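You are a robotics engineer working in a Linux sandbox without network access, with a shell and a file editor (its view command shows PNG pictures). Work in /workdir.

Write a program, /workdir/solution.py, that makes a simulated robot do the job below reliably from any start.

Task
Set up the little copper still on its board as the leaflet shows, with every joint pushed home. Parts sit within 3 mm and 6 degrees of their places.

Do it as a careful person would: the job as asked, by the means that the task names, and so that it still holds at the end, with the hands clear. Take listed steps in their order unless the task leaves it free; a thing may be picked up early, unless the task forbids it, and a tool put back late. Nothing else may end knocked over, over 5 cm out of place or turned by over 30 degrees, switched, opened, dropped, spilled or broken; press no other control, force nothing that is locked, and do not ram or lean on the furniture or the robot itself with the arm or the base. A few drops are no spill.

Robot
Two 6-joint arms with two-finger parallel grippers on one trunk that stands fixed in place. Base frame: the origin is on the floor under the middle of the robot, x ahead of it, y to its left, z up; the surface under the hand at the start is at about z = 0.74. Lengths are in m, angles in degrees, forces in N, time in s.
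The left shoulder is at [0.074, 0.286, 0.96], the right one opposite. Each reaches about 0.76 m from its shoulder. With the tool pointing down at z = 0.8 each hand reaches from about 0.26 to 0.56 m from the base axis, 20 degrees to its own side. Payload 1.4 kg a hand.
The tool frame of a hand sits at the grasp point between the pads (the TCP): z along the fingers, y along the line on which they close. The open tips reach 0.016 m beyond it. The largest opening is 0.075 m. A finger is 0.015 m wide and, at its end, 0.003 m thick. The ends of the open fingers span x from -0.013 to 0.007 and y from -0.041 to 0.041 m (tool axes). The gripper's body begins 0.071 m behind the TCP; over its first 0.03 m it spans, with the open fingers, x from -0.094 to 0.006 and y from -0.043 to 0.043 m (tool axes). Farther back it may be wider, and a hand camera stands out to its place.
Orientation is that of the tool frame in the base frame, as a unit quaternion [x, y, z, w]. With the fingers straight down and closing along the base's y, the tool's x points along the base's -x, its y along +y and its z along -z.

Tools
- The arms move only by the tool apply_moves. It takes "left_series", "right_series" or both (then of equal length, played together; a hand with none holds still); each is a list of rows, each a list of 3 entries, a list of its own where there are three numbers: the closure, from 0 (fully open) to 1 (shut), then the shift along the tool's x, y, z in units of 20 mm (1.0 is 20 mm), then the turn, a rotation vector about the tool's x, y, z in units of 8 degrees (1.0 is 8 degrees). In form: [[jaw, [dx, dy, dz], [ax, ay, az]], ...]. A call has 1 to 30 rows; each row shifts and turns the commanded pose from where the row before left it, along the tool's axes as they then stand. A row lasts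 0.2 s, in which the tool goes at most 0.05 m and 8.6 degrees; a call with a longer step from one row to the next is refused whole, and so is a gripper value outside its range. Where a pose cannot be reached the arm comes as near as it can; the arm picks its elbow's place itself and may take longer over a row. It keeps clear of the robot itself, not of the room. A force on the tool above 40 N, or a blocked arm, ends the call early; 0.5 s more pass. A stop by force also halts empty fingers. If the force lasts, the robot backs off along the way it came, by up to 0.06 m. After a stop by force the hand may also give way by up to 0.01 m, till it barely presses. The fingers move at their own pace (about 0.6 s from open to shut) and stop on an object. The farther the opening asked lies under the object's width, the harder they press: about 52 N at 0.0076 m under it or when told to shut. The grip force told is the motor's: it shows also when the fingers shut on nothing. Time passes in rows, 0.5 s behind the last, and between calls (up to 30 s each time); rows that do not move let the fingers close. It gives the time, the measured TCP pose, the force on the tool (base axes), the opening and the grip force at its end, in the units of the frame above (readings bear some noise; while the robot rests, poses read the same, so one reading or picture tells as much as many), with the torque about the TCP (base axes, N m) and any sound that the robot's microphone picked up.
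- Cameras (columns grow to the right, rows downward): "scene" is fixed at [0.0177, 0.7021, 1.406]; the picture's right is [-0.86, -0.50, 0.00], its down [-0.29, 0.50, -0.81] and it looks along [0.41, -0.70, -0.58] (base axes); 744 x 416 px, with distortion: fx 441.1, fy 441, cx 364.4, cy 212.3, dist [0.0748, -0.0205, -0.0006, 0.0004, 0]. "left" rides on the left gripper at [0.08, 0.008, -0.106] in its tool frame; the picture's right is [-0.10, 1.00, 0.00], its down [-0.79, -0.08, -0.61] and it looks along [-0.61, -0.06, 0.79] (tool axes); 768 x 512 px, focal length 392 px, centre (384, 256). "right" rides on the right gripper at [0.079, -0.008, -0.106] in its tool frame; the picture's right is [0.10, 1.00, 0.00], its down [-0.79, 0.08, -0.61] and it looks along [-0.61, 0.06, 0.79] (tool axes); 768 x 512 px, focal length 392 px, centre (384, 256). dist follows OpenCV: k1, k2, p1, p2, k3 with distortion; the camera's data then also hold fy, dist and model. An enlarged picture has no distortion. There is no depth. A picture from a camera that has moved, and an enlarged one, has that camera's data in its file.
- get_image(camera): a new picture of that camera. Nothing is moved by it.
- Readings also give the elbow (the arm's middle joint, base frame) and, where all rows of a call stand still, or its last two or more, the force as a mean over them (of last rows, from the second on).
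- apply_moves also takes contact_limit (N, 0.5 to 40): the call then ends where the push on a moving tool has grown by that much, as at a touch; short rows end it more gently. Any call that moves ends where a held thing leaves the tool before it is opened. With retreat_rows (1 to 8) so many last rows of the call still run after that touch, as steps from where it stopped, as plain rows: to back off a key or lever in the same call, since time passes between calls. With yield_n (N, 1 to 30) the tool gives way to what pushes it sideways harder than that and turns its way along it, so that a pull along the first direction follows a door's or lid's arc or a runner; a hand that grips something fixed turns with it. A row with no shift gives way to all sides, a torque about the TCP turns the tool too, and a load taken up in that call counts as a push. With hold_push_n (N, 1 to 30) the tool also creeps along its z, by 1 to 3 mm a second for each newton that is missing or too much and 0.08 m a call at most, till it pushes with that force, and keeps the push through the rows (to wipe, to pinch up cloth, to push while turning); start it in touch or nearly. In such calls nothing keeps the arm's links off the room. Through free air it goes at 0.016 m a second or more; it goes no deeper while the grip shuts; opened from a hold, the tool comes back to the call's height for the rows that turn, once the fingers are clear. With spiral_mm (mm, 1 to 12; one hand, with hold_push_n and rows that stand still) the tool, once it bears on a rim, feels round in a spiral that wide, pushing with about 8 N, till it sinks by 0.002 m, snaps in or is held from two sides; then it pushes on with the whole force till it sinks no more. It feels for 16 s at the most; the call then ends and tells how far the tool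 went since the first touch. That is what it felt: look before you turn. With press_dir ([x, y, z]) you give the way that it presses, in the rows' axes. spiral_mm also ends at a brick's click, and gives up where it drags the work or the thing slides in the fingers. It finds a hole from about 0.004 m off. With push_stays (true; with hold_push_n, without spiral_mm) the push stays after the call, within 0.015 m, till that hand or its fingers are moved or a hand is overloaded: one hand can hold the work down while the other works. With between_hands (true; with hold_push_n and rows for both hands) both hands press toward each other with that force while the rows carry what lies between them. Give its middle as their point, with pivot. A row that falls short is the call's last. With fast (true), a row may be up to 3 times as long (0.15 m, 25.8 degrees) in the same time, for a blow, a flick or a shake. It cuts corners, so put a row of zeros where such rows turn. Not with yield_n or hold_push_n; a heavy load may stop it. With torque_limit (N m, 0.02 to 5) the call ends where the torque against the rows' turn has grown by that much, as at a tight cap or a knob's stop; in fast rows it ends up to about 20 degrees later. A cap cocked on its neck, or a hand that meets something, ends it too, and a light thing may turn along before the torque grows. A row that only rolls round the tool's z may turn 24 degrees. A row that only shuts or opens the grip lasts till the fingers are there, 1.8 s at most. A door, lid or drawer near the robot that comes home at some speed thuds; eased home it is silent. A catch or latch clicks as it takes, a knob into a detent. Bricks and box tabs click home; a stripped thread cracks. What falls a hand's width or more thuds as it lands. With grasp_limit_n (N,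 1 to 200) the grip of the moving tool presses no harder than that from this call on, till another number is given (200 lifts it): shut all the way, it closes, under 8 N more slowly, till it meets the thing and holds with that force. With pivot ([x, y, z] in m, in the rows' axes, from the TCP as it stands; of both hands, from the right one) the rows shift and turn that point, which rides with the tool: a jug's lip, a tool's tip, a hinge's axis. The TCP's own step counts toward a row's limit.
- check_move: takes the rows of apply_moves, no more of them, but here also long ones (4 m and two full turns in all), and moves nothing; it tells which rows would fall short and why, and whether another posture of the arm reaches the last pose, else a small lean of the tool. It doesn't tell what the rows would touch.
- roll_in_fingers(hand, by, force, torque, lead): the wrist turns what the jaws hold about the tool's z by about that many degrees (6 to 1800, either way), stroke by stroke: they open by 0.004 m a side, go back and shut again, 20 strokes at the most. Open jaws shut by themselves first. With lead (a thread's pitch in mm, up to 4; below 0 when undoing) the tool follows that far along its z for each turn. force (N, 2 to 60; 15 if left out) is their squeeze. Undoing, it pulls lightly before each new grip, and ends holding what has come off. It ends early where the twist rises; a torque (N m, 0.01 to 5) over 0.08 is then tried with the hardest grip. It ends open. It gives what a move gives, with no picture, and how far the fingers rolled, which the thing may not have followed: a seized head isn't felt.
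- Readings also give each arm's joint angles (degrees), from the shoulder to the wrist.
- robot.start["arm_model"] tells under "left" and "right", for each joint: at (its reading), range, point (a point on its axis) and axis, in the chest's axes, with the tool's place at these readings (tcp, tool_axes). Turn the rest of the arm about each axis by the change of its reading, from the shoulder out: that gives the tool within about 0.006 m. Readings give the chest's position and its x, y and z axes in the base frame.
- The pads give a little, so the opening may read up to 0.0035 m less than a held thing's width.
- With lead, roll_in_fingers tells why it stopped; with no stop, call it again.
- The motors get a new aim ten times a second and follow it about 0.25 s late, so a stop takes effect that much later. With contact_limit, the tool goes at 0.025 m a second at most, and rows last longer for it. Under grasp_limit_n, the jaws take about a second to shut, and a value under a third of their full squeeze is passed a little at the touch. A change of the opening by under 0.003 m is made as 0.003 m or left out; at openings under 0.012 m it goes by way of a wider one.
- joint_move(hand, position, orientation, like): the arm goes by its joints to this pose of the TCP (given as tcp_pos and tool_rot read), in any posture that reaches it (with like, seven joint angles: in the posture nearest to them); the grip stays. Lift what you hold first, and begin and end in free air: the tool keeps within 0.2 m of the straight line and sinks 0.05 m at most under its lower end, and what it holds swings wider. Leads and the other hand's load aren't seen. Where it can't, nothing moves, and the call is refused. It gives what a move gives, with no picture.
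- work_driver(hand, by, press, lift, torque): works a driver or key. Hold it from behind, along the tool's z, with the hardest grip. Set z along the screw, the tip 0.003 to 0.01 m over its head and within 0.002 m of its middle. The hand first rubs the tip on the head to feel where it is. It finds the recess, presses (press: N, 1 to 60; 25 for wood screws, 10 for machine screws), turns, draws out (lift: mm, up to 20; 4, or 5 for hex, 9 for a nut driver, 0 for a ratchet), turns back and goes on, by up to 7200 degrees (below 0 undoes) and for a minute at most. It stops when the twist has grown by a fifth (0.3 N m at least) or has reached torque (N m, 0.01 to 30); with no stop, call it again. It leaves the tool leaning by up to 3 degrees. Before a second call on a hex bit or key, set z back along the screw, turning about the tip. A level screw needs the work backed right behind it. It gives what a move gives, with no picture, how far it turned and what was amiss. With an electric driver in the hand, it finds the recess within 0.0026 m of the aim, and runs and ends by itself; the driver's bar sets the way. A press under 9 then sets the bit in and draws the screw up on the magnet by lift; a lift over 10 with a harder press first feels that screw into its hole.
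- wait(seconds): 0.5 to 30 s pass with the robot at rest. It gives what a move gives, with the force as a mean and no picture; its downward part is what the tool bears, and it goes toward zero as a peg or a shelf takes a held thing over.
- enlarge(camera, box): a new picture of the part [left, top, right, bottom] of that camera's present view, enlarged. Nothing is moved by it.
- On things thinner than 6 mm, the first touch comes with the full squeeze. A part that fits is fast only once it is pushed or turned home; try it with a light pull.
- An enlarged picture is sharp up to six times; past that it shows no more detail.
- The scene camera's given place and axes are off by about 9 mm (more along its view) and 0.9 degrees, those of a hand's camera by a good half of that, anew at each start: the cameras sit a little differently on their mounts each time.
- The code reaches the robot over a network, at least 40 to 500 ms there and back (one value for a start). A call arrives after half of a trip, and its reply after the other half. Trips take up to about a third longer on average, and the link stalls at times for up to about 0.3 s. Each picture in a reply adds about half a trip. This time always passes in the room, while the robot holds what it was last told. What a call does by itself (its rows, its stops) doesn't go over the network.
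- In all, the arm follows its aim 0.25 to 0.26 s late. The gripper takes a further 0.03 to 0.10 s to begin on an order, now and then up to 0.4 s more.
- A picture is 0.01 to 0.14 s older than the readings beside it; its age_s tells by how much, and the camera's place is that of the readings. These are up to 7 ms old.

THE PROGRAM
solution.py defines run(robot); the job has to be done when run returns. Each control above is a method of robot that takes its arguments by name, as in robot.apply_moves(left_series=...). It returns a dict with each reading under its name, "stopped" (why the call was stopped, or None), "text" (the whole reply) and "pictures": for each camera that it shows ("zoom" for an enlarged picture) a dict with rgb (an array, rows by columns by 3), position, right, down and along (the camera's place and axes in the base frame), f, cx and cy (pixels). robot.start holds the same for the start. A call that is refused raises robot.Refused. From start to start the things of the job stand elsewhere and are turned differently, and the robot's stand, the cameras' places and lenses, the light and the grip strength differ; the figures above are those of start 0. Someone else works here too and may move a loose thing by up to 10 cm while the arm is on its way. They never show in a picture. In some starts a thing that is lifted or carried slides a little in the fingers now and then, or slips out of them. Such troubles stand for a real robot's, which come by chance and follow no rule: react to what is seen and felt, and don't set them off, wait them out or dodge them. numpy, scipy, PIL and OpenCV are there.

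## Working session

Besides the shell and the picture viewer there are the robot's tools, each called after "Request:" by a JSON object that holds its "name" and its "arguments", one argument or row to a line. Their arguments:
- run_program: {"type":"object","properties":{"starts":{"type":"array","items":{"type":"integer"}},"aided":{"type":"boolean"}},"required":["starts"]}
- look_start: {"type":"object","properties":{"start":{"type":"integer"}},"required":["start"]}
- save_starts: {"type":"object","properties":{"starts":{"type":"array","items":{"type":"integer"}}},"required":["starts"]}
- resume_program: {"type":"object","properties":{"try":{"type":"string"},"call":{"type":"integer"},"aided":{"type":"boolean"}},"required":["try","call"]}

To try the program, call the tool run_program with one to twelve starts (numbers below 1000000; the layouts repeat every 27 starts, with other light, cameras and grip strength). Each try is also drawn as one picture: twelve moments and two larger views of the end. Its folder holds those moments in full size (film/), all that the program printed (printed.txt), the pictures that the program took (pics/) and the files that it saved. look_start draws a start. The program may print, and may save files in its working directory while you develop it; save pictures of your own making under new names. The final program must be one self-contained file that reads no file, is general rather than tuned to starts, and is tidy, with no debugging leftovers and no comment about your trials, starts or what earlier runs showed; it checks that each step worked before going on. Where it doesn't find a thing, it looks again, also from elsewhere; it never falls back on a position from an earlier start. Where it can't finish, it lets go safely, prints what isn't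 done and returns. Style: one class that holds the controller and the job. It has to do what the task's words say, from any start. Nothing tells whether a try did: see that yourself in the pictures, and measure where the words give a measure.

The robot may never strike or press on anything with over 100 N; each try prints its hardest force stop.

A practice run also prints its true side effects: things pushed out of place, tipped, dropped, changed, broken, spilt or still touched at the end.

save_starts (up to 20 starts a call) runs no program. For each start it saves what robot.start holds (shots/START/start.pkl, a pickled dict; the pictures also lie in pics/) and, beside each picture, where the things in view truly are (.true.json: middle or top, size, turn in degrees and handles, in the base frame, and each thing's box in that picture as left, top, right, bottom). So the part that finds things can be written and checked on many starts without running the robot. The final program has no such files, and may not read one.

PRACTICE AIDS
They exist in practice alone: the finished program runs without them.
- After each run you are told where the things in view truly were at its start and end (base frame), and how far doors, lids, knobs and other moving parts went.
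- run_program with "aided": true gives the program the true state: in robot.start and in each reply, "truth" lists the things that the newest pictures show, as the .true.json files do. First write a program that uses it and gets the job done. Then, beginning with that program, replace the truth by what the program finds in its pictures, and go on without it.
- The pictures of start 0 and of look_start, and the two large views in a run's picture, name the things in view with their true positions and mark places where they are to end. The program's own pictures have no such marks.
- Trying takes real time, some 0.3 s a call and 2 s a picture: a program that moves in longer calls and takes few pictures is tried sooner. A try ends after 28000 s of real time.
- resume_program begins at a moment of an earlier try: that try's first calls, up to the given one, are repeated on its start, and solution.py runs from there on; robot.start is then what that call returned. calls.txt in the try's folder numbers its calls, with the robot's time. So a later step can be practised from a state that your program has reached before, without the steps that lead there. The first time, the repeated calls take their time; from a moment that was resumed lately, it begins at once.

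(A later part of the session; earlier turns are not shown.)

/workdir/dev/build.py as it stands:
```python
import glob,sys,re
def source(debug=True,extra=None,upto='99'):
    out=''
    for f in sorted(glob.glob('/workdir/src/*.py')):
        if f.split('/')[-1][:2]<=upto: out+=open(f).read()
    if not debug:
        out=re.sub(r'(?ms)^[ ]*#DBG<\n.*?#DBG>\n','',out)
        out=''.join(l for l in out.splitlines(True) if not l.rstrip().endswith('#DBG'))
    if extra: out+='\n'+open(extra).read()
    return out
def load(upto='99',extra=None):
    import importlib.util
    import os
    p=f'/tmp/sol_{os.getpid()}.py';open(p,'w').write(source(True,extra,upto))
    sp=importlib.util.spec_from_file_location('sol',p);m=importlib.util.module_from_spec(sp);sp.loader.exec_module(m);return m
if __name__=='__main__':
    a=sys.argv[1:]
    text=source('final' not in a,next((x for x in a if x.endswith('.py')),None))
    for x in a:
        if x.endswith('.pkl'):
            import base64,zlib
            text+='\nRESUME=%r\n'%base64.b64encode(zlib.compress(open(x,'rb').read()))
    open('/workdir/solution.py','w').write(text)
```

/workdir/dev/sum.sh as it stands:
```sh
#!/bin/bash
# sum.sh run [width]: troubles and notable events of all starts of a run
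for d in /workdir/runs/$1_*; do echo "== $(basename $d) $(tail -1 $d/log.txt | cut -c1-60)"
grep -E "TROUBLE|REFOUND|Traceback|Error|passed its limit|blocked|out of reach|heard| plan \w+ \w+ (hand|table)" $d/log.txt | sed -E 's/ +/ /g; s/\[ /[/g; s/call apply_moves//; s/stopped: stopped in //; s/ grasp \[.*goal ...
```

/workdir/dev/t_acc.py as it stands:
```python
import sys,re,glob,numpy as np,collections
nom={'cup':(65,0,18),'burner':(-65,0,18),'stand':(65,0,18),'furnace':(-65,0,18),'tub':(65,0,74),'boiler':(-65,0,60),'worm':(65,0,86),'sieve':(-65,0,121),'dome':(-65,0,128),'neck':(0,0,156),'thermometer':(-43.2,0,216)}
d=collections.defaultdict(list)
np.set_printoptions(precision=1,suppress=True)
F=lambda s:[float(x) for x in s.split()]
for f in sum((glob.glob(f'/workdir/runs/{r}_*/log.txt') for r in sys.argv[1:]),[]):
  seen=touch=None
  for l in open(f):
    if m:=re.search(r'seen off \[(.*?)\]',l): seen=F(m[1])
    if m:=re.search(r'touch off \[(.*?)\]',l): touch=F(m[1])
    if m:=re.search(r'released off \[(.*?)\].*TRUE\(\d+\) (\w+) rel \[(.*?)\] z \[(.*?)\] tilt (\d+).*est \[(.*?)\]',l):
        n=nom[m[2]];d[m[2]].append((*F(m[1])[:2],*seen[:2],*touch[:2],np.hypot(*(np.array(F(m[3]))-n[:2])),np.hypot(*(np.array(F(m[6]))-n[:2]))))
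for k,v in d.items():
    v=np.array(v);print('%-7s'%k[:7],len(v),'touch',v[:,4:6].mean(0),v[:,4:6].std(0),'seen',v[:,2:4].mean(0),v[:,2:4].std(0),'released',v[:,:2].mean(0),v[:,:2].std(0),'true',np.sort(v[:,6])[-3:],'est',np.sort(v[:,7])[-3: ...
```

```bash
cd /workdir/dev; ./sum.sh 030 170 10; python3 t_acc.py 030 | tail -15
```

```text
== 030_start2029 [759 1077s] end; real 1167 s, cpu 178 s
== 030_start2030 [732 1169s] end; real 1186 s, cpu 178 s
== 030_start2031 [888 1351s] end; real 1358 s, cpu 227 s
[129 266s] REFOUND cup [512.59 -361.12 736.91] lean 1 TRUE(129) cup rel [-36.42 531.24] z [0. 42.] tilt 0 yaw -134.0 est [-40.53 534.03] lean 0.8
[449 713s] TROUBLE advance the boiler is not where it was
[473 752s] REFOUND boiler [570.25 291.17 739.97] lean 0 TRUE(473) boiler rel [-195.07 -101.84] z [0. 76.] tilt 0 yaw -83.0 est [-195.56 -101.79] lean 0.0
[550 862s] REFOUND thermometer [741.81 -61.62 739.96] lean 0 TRUE(550) thermometer rel [-308.92 273.66] z [0. 24.] tilt 0 yaw -163.0 est [-312.5 271.96] lean 0.0
[815 1240s] plan thermometer right table cost 6.48 goal [0.34 -0.17 0.75] lean 90
[823 1258s] TROUBLE advance the thermometer has slid in the fingers
== 030_start2032 [736 1061s] end; real 1182 s, cpu 188 s
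[54 127s] TROUBLE advance the cup is not where it was
[77 160s] REFOUND cup [356.57 -634.45 739.96] lean 0 TRUE(77) cup rel [589.01 48.52] z [0. 42.] tilt 0 yaw -67.0 est [590.69 46.12] lean 0.0
== 030_start2033 [774 1557s] end; real 1365 s, cpu 206 s
[688 1358s] TROUBLE advance the thermometer has slid in the fingers
[711 1430s] REFOUND thermometer [357.14 -101.71 739.96] lean 0 TRUE(711) thermometer rel [-53.83 148.7 ] z [0. 24.] tilt 0 yaw -104.0 est [-54.5 148.17] lean 0.0
== 030_start2034 [865 1219s] end; real 1322 s, cpu 215 s
[326 494s] REFOUND boiler [571.39 454.96 739.97] lean 0 TRUE(326) boiler rel [420.23 -121.16] z [0. 76.] tilt 0 yaw 121.0 est [423.07 -122.44] lean 0.0
[631 900s] TROUBLE advance the dome slipped out of the left hand
[656 934s] REFOUND dome [526.85 270.73 739.97] lean 0 TRUE(656) dome rel [240.84 -66.7 ] z [0. 61.] tilt 0 yaw 85.0 est [242.48 -65.74] lean 0.0
== 030_start2035 [755 1155s] end; real 1232 s, cpu 185 s
== 030_start2036 [776 1146s] end; real 1292 s, cpu 204 s
[613 885s] plan neck right hand cost 9.23 goal [0.54 -0.15 0.94] lean 52
[628 928s] plan neck right hand cost 8.29 goal [0.32 -0.11 0.9 ] lean 38
[632 942s] TROUBLE advance no free way for the left hand
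[633 952s] plan neck right hand cost 8.21 goal [0.5 -0.18 0.94] lean 31
== 030_start2037 [822 1234s] end; real 1250 s, cpu 183 s
[161 273s] REFOUND burner [752.78 380.98 739.98] lean 0 TRUE(161) burner rel [229.54 430.06] z [0. 35.] tilt 0 yaw 133.0 est [233.2 431.19] lean 0.0
[668 973s] plan neck right hand cost 6.21 goal [0.31 -0.07 0.8 ] lean 10
[683 1022s] plan neck right hand cost 5.96 goal [0.34 -0.04 0.82] lean 41
== 030_start2038 [793 1112s] end; real 1214 s, cpu 177 s
cup     10 touch [-0.1 -0.3] [0.9 0.4] seen [0.3 0.3] [0.6 0.7] released [0.2 0. ] [0.5 0.4] true [1.2 1.4 1.5] est [0.7 0.8 1. ]
burner  10 touch [0.1 0.1] [0.7 0.5] seen [ 0.1 -0.1] [0.5 0.3] released [0.  0.1] [0.4 0.4] true [0.8 1.  1.4] est [0.6 0.7 0.9]
stand   10 touch [-0.3  0.1] [0.7 0.9] seen [0.1 0.2] [0.3 0.2] released [0.1 0.2] [0.3 0.3] true [0.8 1.2 1.3] est [0.5 0.6 0.7]
furnace 10 touch [-0.3  0. ] [0.7 0.9] seen [-0.1 -0.1] [0.4 0.3] released [-0.2 -0.2] [0.5 0.4] true [1.  1.2 1.4] est [0.8 0.8 0.9]
tub     10 touch [ 0.3 -0.2] [0.6 0.7] seen [-0.1 -0.3] [0.7 0.2] released [-0.2 -0.2] [0.7 0.3] true [1.  1.2 1.5] est [0.7 1.  1.7]
boiler  10 touch [-0.1 -0. ] [0.4 0.6] seen [-0.1  0.3] [0.6 0.5] released [-0.1  0. ] [0.8 0.4] true [1.2 1.3 2.1] est [0.8 1.5 1.6]
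worm    10 touch [-0.1  0.3] [0.5 0.6] seen [ 0.  -0.1] [0.3 0.4] released [0. 0.] [0.3 0.4] true [1.5 1.5 1.5] est [0.8 1.  1. ]
sieve   10 touch [0.1 0.3] [0.8 0.6] seen [0.1 0.3] [0.5 0.3] released [0.3 0.2] [0.5 0.3] true [1.3 1.4 1.5] est [1.1 1.1 1.4]
dome    10 touch [-0.2  0. ] [0.7 0.8] seen [0.1 0.2] [0.5 0.5] released [0.1 0.2] [0.6 0.4] true [1.3 1.4 1.5] est [0.9 1.2 1.2]
neck    10 touch [ 0.5 -0.1] [0.6 0.7] seen [-0.  0.] [0.4 0.5] released [0.1 0.1] [0.3 0.4] true [1.  1.4 1.4] est [0.7 0.9 1.8]
thermom 10 touch [0.3 0.3] [0.6 0.5] seen [ 0.1 -0.1] [0.4 0.4] released [-0.  -0.2] [0.4 0.4] true [1.3 1.3 1.4] est [1.1 1.1 1.4]
```

```bash
cd /workdir; python3 dev/build.py final; wc -l solution.py; n=$(grep -n "^# -* pictures" solution.py | cut -d: -f1); sed -n "1,${n}p" solution.py
```

```text
2543 solution.py
"""Sets up the copper still on its board, in the order of the leaflet.

The arms' readings are only roughly right, so the work is guided by sight: shape models
of the parts are fitted to the edges in the pictures, together with the cameras' poses.
One hand holds a part while the other hand's camera watches it being lined up.
"""
from contextlib import contextmanager
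from functools import lru_cache
from types import SimpleNamespace as Rec

import cv2
import numpy as np
from scipy.linalg import block_diag
from scipy.sparse.csgraph import dijkstra
from scipy.spatial import ConvexHull
from scipy.spatial.transform import Rotation

MM = 0.001
DEG = np.pi / 180
TABLE_Z = 0.74
UP = np.array([0.0, 0.0, 1.0])
BALL = np.array([v / np.linalg.norm(v) for v in np.mgrid[-1:2, -1:2, -1:2].reshape(3, -1).T if v.any()])

# Shapes, in mm, with the origin under the middle of the foot. A lathe is (centre, outline as
# radius and height, rounding of its edges); a box is (low corner, high corner, rounding).
SHAPES = {
    "board": [
        ("box", (-128, -62, 0), (128, 62, 16.6), 1.8),
        ("lathe", (-65, 0), [(52.1, 16), (52.1, 24.5), (49.4, 24.5), (48, 22.7), (48, 16)], 0.3),
        ("lathe", (-65, 0), [(26.1, 16), (26.1, 24.5), (24.1, 24.5), (22.9, 22.8), (22.9, 16)], 0.3),
        ("lathe", (65, 0), [(20.1, 16), (20.1, 24.5), (18.1, 24.5), (16.9, 22.9), (16.9, 16)], 0.3),
        ("lathe", (27, 0), [(0, 16), (4, 16), (4, 25.7), (2, 28), (0, 28)], 0.3),
        ("lathe", (103, 0), [(0, 16), (4, 16), (4, 25.7), (2, 28), (0, 28)], 0.3)],
    "burner": [
        ("lathe", (0, 0), [(0, 0), (21, 0), (22, 1), (22, 19), (17, 23), (7, 23), (7, 29), (3, 29), (3, 35),
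                           (0, 35)], 0.3)],
    "cup": [
        ("lathe", (0, 0), [(0, 0), (15.2, 0), (16, 1), (16, 8), (19.8, 40.4), (20.4, 40.4), (20.4, 42.3), (16.4, 42.3),
                           (16.4, 40), (13, 4), (0, 4)], 0.4)],
    "furnace": [
        ("lathe", (0, 0), [(44, 0), (46, 0), (47, 1), (47, 46), (51, 46), (51, 52), (46, 52), (44, 50.2)], 0.5)],
    "stand": [
        ("box", (-46, -29, 52), (46, 29, 64), 0.7),
        ("box", (-46, -29, 0), (-30, 29, 52), 0.7),
        ("box", (30, -29, 0), (46, 29, 52), 0.7),
        ("hole", (0, 0), [(20.8, 52), (22, 52), (22, 64), (20.8, 64)], 0.2)],
    "boiler": [
        ("lathe", (0, 0), [(0, 0), (41, 0), (43, 2), (43, 8), (48, 8), (48, 11), (50.2, 17.3), (52.5, 24.3),
                           (53.4, 30.2), (52.3, 36.5), (50.1, 43.6), (47, 48.7), (41.8, 53.4), (35, 58.5), (28, 63),
                           (28, 76), (25, 76), (25, 60.6), (20, 60.6), (20, 58), (48, 40), (40, 4), (0, 4)], 0.4)],
    "tub": [
        ("lathe", (0, 0), [(0, 0), (18.5, 0), (20, 1.5), (20, 7.4), (36.8, 7.4), (36.8, 73.5), (39, 73.5), (39, 76.9),
                           (34, 76.9), (34, 11.3), (5, 11.3), (5, 20.2), (3.3, 21.9), (0, 21.9)], 0.4)],
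    "sieve": [
        ("lathe", (0, 0), [(0, 0), (23.2, 0), (24.2, 1), (24.2, 3.3), (23.2, 4.1), (4, 4.1), (4, 18), (7, 18),
                           (7, 31.9), (0, 31.9)], 0.3)],
    "worm": [
        ("lathe", (0, 0), [(5.5, 0), (18, 0), (18, 12), (5.5, 12)], 0.4),
        ("coil", (0, 0), [(14.5, 16), (22.2, 16), (22.2, 63), (14.5, 63)], 3.5),
        ("lathe", (0, 0), [(0, 67), (10.5, 67), (10.5, 82.2), (8.4, 82.2), (6.5, 80.3), (6.5, 70), (0, 70)], 0.4)],
    "dome": [
        ("lathe", (0, 0), [(21, 0), (23.2, 0), (24.5, 1.3), (24.5, 8), (29, 8), (29, 11), (25, 11), (27.7, 15.2),
                           (29.5, 19.6), (30, 23.6), (29.1, 28.6), (27.6, 33.4), (24.8, 37.6), (19.5, 42), (10.5, 49),
                           (10.5, 61), (8.4, 61), (6.5, 59.1), (6.5, 49), (0, 49), (0, 45), (21, 30)], 0.4)],
    "neck": [
        ("lathe", (-65, 0), [(0, 21), (5, 21), (6, 22), (6, 33), (0, 33)], 0.3),
        ("lathe", (65, 0), [(0, 0), (5, 0), (6, 1), (6, 12), (0, 12)], 0.3),
        ("tube", [(-65, 33), (-65, 43), (-64, 49.5), (-59.8, 53.9), (-53, 54.1), (55.1, 37.6), (61.1, 34.3),
                  (64.3, 28.2), (65, 22), (65, 12)], 6.0),
        ("lathe", (-43.2, 0), [(0, 53), (7, 53), (7, 72.9), (5, 72.9), (3.5, 71.5), (3.5, 60), (0, 60)], 0.3)],
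    "thermometer": [
        ("lathe", (0, 0), [(0, 0), (2.4, 0), (3.2, 0.8), (3.2, 13), (15, 13), (15, 24), (0, 24)], 0.5)],
    "pipe holder": [
        ("box", (-84, -22, 0), (84, 22, 18), 0.7),
        ("box", (-84, -22, 18), (-46, 22, 39), 0.7)],
    "block": [
        ("box", (-18, -18, 0), (18, 18, 18), 0.7),
        ("hole", (0, 0), [(4, 4), (5.5, 4), (5.5, 18), (4, 18)], 0.2)],
    "leaflet": [
        ("hull", [(x, y, z) for x in (-210, 210) for y, z in ((-96, 0), (90, 0), (90, 265), (65, 265))], 0.0)],
    "bottle": [
        ("lathe", (0, 0), [(0, 0), (36, 0), (36, 170), (0, 170)], 1.0)],
    "bottles": [
        ("lathe", centre, [(0, 0), (48, 0), (48, 200), (28, 280), (0, 280)], 1.0) for centre in ((0, 0), (18, 90))],
    "platform": [
        ("box", (-162, -435, 54.5), (162, 435, 117.5), 1.0)],
    "haze": [
        ("lathe", (0, 0), [(0, -300), (130, -300), (130, 85), (0, 85)], 0.0)],
    "unknown": [
        ("box", (150, -900, 0), (900, 900, 100), 0.0),
        ("box", (660, -900, 100), (900, 900, 280), 0.0)],
    "palm": [
        ("box", (-96, -44, -85), (6, 44, -59), 0.0),
        ("box", (-94, -16, -104), (-70, 16, -85), 0.0),
        ("lathe", (-44, 0), [(0, -196), (30, -196), (30, -85), (0, -85)], 0.0)],
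    "lens": [
        ("box", (-15, -12, -127), (75, 12, -115), 0.0),
        ("box", (68, -22, -131), (97, 22, -102), 0.0)],
}

# A finger, in the tool's axes with its pad at y = 0: cross-sections as (z, x back, x front, y inner, y outer).
FINGER = [(16, -6.8, 3.6, 0.0, 2.6), (13, -9.7, 5.0, 0.0, 2.8), (6, -15.7, 5.2, 0.0, 3.8), (-2, -21.7, 5.5, 0.0, 5.1),
          (-12, -29.3, 5.5, 0.3, 6.9), (-22, -37.0, 6.0, 0.7, 10.5), (-32, -51.6, 6.0, 1.0, 14.8),
          (-42, -75.0, 6.0, 1.5, 19.1), (-50, -97.0, 6.0, 2.0, 22.1), (-59, -98.0, 6.0, 2.0, 23.5)]
for _name, _sign in (("finger+", 1), ("finger-", -1)):
    SHAPES[_name] = [("hull", [(x, _sign * y, s[0]) for s in pair for x in s[1:3] for y in s[3:5]], 0.0)
                     for pair in zip(FINGER, FINGER[1:])]


# ---------------------------------------------------------------- poses

def norm(v):
    return np.linalg.norm(v, axis=-1)


def unit(v):
    return v / (np.linalg.norm(v, axis=-1, keepdims=True) + 1e-12)


def dot(a, b):
    return np.einsum("...i,...i->...", a, b)


def turn(vector):
    return Rotation.from_rotvec(np.reshape(vector, (-1, 3))).as_matrix().reshape(np.shape(vector)[:-1] + (3, 3))


def rotvec(matrix):
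    return Rotation.from_matrix(matrix).as_rotvec()


def rot(axis, angle):
    """Rotation matrices about axis 0, 1 or 2, for one angle or an array of them."""
    angle = np.asarray(angle, float)
    out = np.zeros(angle.shape + (3, 3))
    a, b = (axis + 1) % 3, (axis + 2) % 3
    out[..., axis, axis] = 1
    out[..., a, a] = out[..., b, b] = np.cos(angle)
    out[..., b, a] = np.sin(angle)
    out[..., a, b] = -np.sin(angle)
    return out


def pose(rotation=np.eye(3), position=(0.0, 0.0, 0.0)):
    rotation, position = np.asarray(rotation, float), np.asarray(position, float)
    out = np.zeros(np.broadcast_shapes(rotation.shape[:-2], position.shape[:-1]) + (4, 4))
    out[..., :3, :3], out[..., :3, 3], out[..., 3, 3] = rotation, position, 1
    return out


def inverse(frame):
    back = np.swapaxes(frame[..., :3, :3], -1, -2)
    return pose(back, -np.einsum("...ij,...j->...i", back, frame[..., :3, 3]))


def apply(frame, points):
    return points @ np.swapaxes(frame[..., :3, :3], -1, -2) + frame[..., None, :3, 3]


def shifted(frame, offset):
    return pose(frame[..., :3, :3], frame[..., :3, 3] + offset)


def nudged(frame, step):
    """The frame shifted and turned about its own origin, along the base's axes."""
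    return pose(turn(step[..., 3:]) @ frame[..., :3, :3], frame[..., :3, 3] + step[..., :3])


def difference(frame, other):
    """The step by which nudged() takes other to frame."""
    return np.r_[frame[:3, 3] - other[:3, 3], rotvec(frame[:3, :3] @ other[:3, :3].T)]


def carried(offset):
    """The matrix that gives, for a step of a frame, the step of a frame fixed to it at this offset."""
    return np.block([[np.eye(3), np.cross(np.eye(3), offset).T], [np.zeros((3, 3)), np.eye(3)]])


def swing(a, b):
    """The smallest rotation that takes direction a to direction b."""
    axis = np.cross(a, b)
    return turn(unit(axis if norm(axis) > 1e-9 else np.roll(a, 1)) * np.arctan2(norm(axis), a @ b))


def thinned(points, spacing):
    return points[np.unique(np.round(points / spacing), axis=0, return_index=True)[1]]


def standing(x, y, yaw=0.0, height=0.0):
    return pose(rot(2, yaw), (x, y, TABLE_Z + height))


def wrap(angle):
    return (angle + np.pi) % (2 * np.pi) - np.pi


# ---------------------------------------------------------------- shapes

def lathe_edges(centre, outline, rounding, kind, spacing):
    """Edge samples of a turned piece: its circular edges, and circles that carry its contour."""
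    creases, contours = [], []
    corner = np.array(outline, float)
    side = np.roll(corner, -1, 0) - corner
    normal = unit(np.c_[side[:, 1], -side[:, 0]])
    for i, (r, z) in enumerate(corner):
        if kind == "hole" and r > corner[:, 0].min() + 0.5:
            continue
        before, after = normal[i - 1], normal[i]
        if r > 0:
            bend = np.arctan2(before[0] * after[1] - before[1] * after[0], before @ after)
            radius = rounding if bend > 0 else 0.0
            middle = (r, z) - radius * (before + after) / (1 + before @ after)
            phi = np.linspace(0, 2 * np.pi, max(12, int(2 * np.pi * r / spacing)), endpoint=False)
            out = np.c_[np.cos(phi), np.sin(phi), 0 * phi]
            lift = lambda v: v[0] * out + v[1] * UP
            inner = 0.0 if kind == "coil" else np.clip(abs(bend) / DEG / 60 - 0.4, 0, 1) * (1.0 if bend > 0 else 0.5)
            creases.append(np.c_[lift(middle) + (*centre, 0), np.cross(UP, out), lift(before), lift(after),
                                 np.tile([radius, 2 * np.pi * r / len(phi), inner, bend > 0], (len(phi), 1))])
        if after[0] > 0.05 and kind != "hole":
            count = max(1, int(norm(side[i]) / spacing + 0.5))
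            for k in range(count):
                r_k, z_k = corner[i] + side[i] * (k + 0.5) / count
                contours.append([*centre, z_k, *UP, r_k, *after, norm(side[i]) / count])
    return creases, contours


def hull_edges(hull, rounding, spacing):
    creases = []
    for i, (face, others) in enumerate(zip(hull.simplices, hull.neighbors)):
        for k, j in enumerate(others):
            before, after = hull.equations[i, :3], hull.equations[j, :3]
            if j > i and before @ after < 0.9999:
                a, b = hull.points[np.delete(face, k)]
                count = max(1, int(norm(b - a) / spacing))
                along = a + np.outer((np.arange(count) + 0.5) / count, b - a)
                inner = 0.5 * (before @ after < 0.8) / (1 + rounding)
                creases.append(np.c_[along - rounding * (before + after) / (1 + before @ after), np.tile(
                    [*unit(b - a), *before, *after, rounding, norm(b - a) / count, inner, 1], (count, 1))])
    return creases


@lru_cache(None)
def lathe_field(outline):
    """Signed distance to a turned piece, over radius and height, in cells of 0.25 mm."""
    corner = np.array(outline, float)
    low = corner[:, 1].min() - 4
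    mask = np.zeros((int(4 * (corner[:, 1].max() + 4 - low)), int(4 * (corner[:, 0].max() + 4))), np.uint8)
    cv2.fillPoly(mask, [np.int32(np.round((corner - (0, low)) * 64))], 1, shift=4)
    field = [cv2.distanceTransform(m, cv2.DIST_L2, cv2.DIST_MASK_PRECISE) for m in (1 - mask, mask)]
    return low, (field[0] - field[1] + mask) / 4


def piece_distance(piece, p):
    if piece[0] == "hull":
        return (p @ piece[1][:, :3].T + piece[1][:, 3]).max(-1)
    if piece[0] == "tube":
        line = np.array([(x, 0, z) for x, z in piece[1]])
        best = np.inf
        for a, b in zip(line, line[1:]):
            along = np.clip((p - a) @ (b - a) / ((b - a) @ (b - a)), 0, 1)
            best = np.minimum(best, norm(p - a - along[..., None] * (b - a)))
        return best - piece[2]
    r = np.hypot(p[..., 0] - piece[1][0], p[..., 1] - piece[1][1])
    if piece[0] == "hole":
        return r - piece[2][0][0]
    low, field = lathe_field(tuple(piece[2]))
    row, column = (p[..., 2] - low) * 4, r * 4
    row_in, column_in = np.clip(row, 0, field.shape[0] - 1), np.minimum(column, field.shape[1] - 1)
    beyond = np.hypot(row - row_in, column - column_in) / 4
    return field[(row_in + 0.5).astype(int), (column_in + 0.5).astype(int)] + beyond


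def distance(shape, points):
    """Signed distance (m) of points, given in the shape's own frame, from its surface."""
    best = np.inf
    for piece in shape.pieces:
        d = piece_distance(piece, points / MM)
        best = np.maximum(best, -d) if piece[0] == "hole" else np.minimum(best, d)
    return best * MM


def build_shape(spec):
    pieces, found = [], []
    for piece in spec:
        kind, contours, corners = piece[0], [], None
        if kind == "box":
            corners = [(x, y, z) for x, y, z in np.stack(np.meshgrid(*zip(piece[1], piece[2])), -1).reshape(-1, 3)]
        if kind in ("box", "hull"):
            hull = ConvexHull(np.array(corners or piece[1], float))
            creases = hull_edges(hull, piece[-1], max(2.5, np.ptp(hull.points, axis=0).max() / 60))
            piece = ("hull", np.unique(hull.equations.round(6), axis=0))
        elif kind == "tube":
            line, creases = np.array([(x, 0, z) for x, z in piece[1]]), []
            for a, b in zip(line, line[1:]):
                count = max(1, int(norm(b - a) / 2.5))
                contours += [[*(a + (b - a) * (k + 0.5) / count), *unit(b - a), piece[2], 1, 0, norm(b - a) / count]
                             for k in range(count)]
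        else:
            widest = max(r for r, _ in piece[2])
            creases, contours = lathe_edges(*piece[1:], kind, float(np.clip(widest / 12, 1.5, 4)))
        pieces.append(piece)
        trust = 0.15 if kind == "coil" else 1.0
        found.append((np.vstack(creases or [np.zeros((0, 16))]), np.reshape(contours, (-1, 10)), trust))
    creases, contours = [], []
    for i, (crease, contour, trust) in enumerate(found):
        edge = crease[:, :3] + crease[:, 12:13] * unit(crease[:, 6:9] + crease[:, 9:12])
        bare = np.ones(len(crease), bool)
        for j, other in enumerate(pieces):
            if j != i and other[0] != "hole" and pieces[i][0] != "hole":
                bare &= piece_distance(other, edge) > 0.4
        creases.append(np.c_[crease[bare], np.full(bare.sum(), trust)])
        contours.append(np.c_[contour, np.full(len(contour), trust)])
    creases, contours = np.vstack(creases), np.vstack(contours)
    creases[:, [0, 1, 2, 12, 13]] *= MM
    contours[:, [0, 1, 2, 6, 9]] *= MM
    skin = creases[:, :3] + creases[:, 12:13] * unit(creases[:, 6:9] + creases[:, 9:12])
    phi = np.linspace(0, 2 * np.pi, 16, endpoint=False)[:, None, None]
    across = unit(np.cross(contours[:, 3:6], (0, 1, 0)))
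    hoops = contours[:, :3] + contours[:, 6:7] * (np.cos(phi) * across + np.sin(phi) * (0, 1, 0))
    skin = np.vstack([skin, hoops.reshape(-1, 3)])
    low, high = skin.min(0), skin.max(0)
    return Rec(pieces=pieces, creases=creases, contours=contours, skin=skin, coarse=thinned(skin, 8 * MM),
               low=low, high=high, middle=(low + high) / 2, radius=norm(skin - (low + high) / 2).max())


@lru_cache(None)
def shape_of(name):
    return build_shape(SHAPES[name])


def outline_of(shape, eye):
    """The edges that a shape offers to an eye in its own frame, hidden ones included.

    Gives points, normals across the edge, lengths as seen (0 for no edge), trust, and which are contours.
    """
    c = shape.creases
    ray = unit(eye - c[:, :3])
    across = np.cross(c[:, 3:6], ray)
    seen = norm(across) * c[:, 13]
    outward = unit(c[:, 6:9] + c[:, 9:12])
    across = unit(across) * np.sign(dot(across, outward) + 1e-12)[:, None]
    front1, front2 = dot(c[:, 6:9], ray), dot(c[:, 9:12], ray)
    rim = ((front1 > 0) != (front2 > 0)) & (c[:, 15] > 0)
    trust = np.where(rim, 1.0, c[:, 14] * ((front1 > 0) & (front2 > 0))) * c[:, 16]
    points = [c[:, :3] + c[:, 12:13] * np.where(rim[:, None], across, outward)]
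    normals, lengths, trusts, rims = [across], [seen * (trust > 0)], [trust], [rim]
    c = shape.contours
    axis, to_eye = c[:, 3:6], eye - c[:, :3]
    height = dot(to_eye, axis)
    flat = to_eye - height[:, None] * axis
    cos = (c[:, 6] - c[:, 8] / c[:, 7] * height) / (norm(flat) + 1e-12)
    for sign in (1, -1):
        sin = sign * np.sqrt(np.clip(1 - cos ** 2, 0, 1))
        out = cos[:, None] * unit(flat) + sin[:, None] * np.cross(axis, unit(flat))
        points.append(c[:, :3] + c[:, 6:7] * out)
        normals.append(c[:, 7:8] * out + c[:, 8:9] * axis)
        slope = c[:, 7:8] * axis - c[:, 8:9] * out
        lengths.append(c[:, 9] * (abs(cos) < 1) * np.maximum(norm(np.cross(slope, unit(to_eye))), 0.3))
        trusts.append(c[:, 10])
        rims.append(np.ones(len(c), bool))
    return np.vstack(points), np.vstack(normals), np.concatenate(lengths), np.concatenate(trusts), np.concatenate(rims)


def blocked(shape, frame, points, eye, margin):
    """Which of the lines of sight from the points to the eye run through the shape."""
    back = inverse(frame)
    points, eye = apply(back, points), apply(back, eye[None])[0]
    ray, reach = unit(eye - points), norm(eye - points)
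    ray = np.where(abs(ray) < 1e-9, 1e-9, ray)
    pad = max(margin, 0) + MM
    ends = np.stack([(shape.low - pad - points) / ray, (shape.high + pad - points) / ray])
    at, stop = np.maximum(ends.min(0).max(1), MM), np.minimum(ends.max(0).min(1), reach)
    hit = np.zeros(len(points), bool)
    todo = np.flatnonzero(at < stop)
    while len(todo):
        steps = at[todo, None] + np.arange(6) * 1.2 * MM
        d = distance(shape, points[todo, None] + steps[..., None] * ray[todo, None]) - margin
        hit[todo] = d.min(1) < 0
        at[todo] = steps[:, -1] + np.maximum(d[:, -1] * 0.7, 1.2 * MM)
        todo = todo[~hit[todo] & (at[todo] < stop[todo])]
    return hit


# ---------------------------------------------------------------- pictures
```

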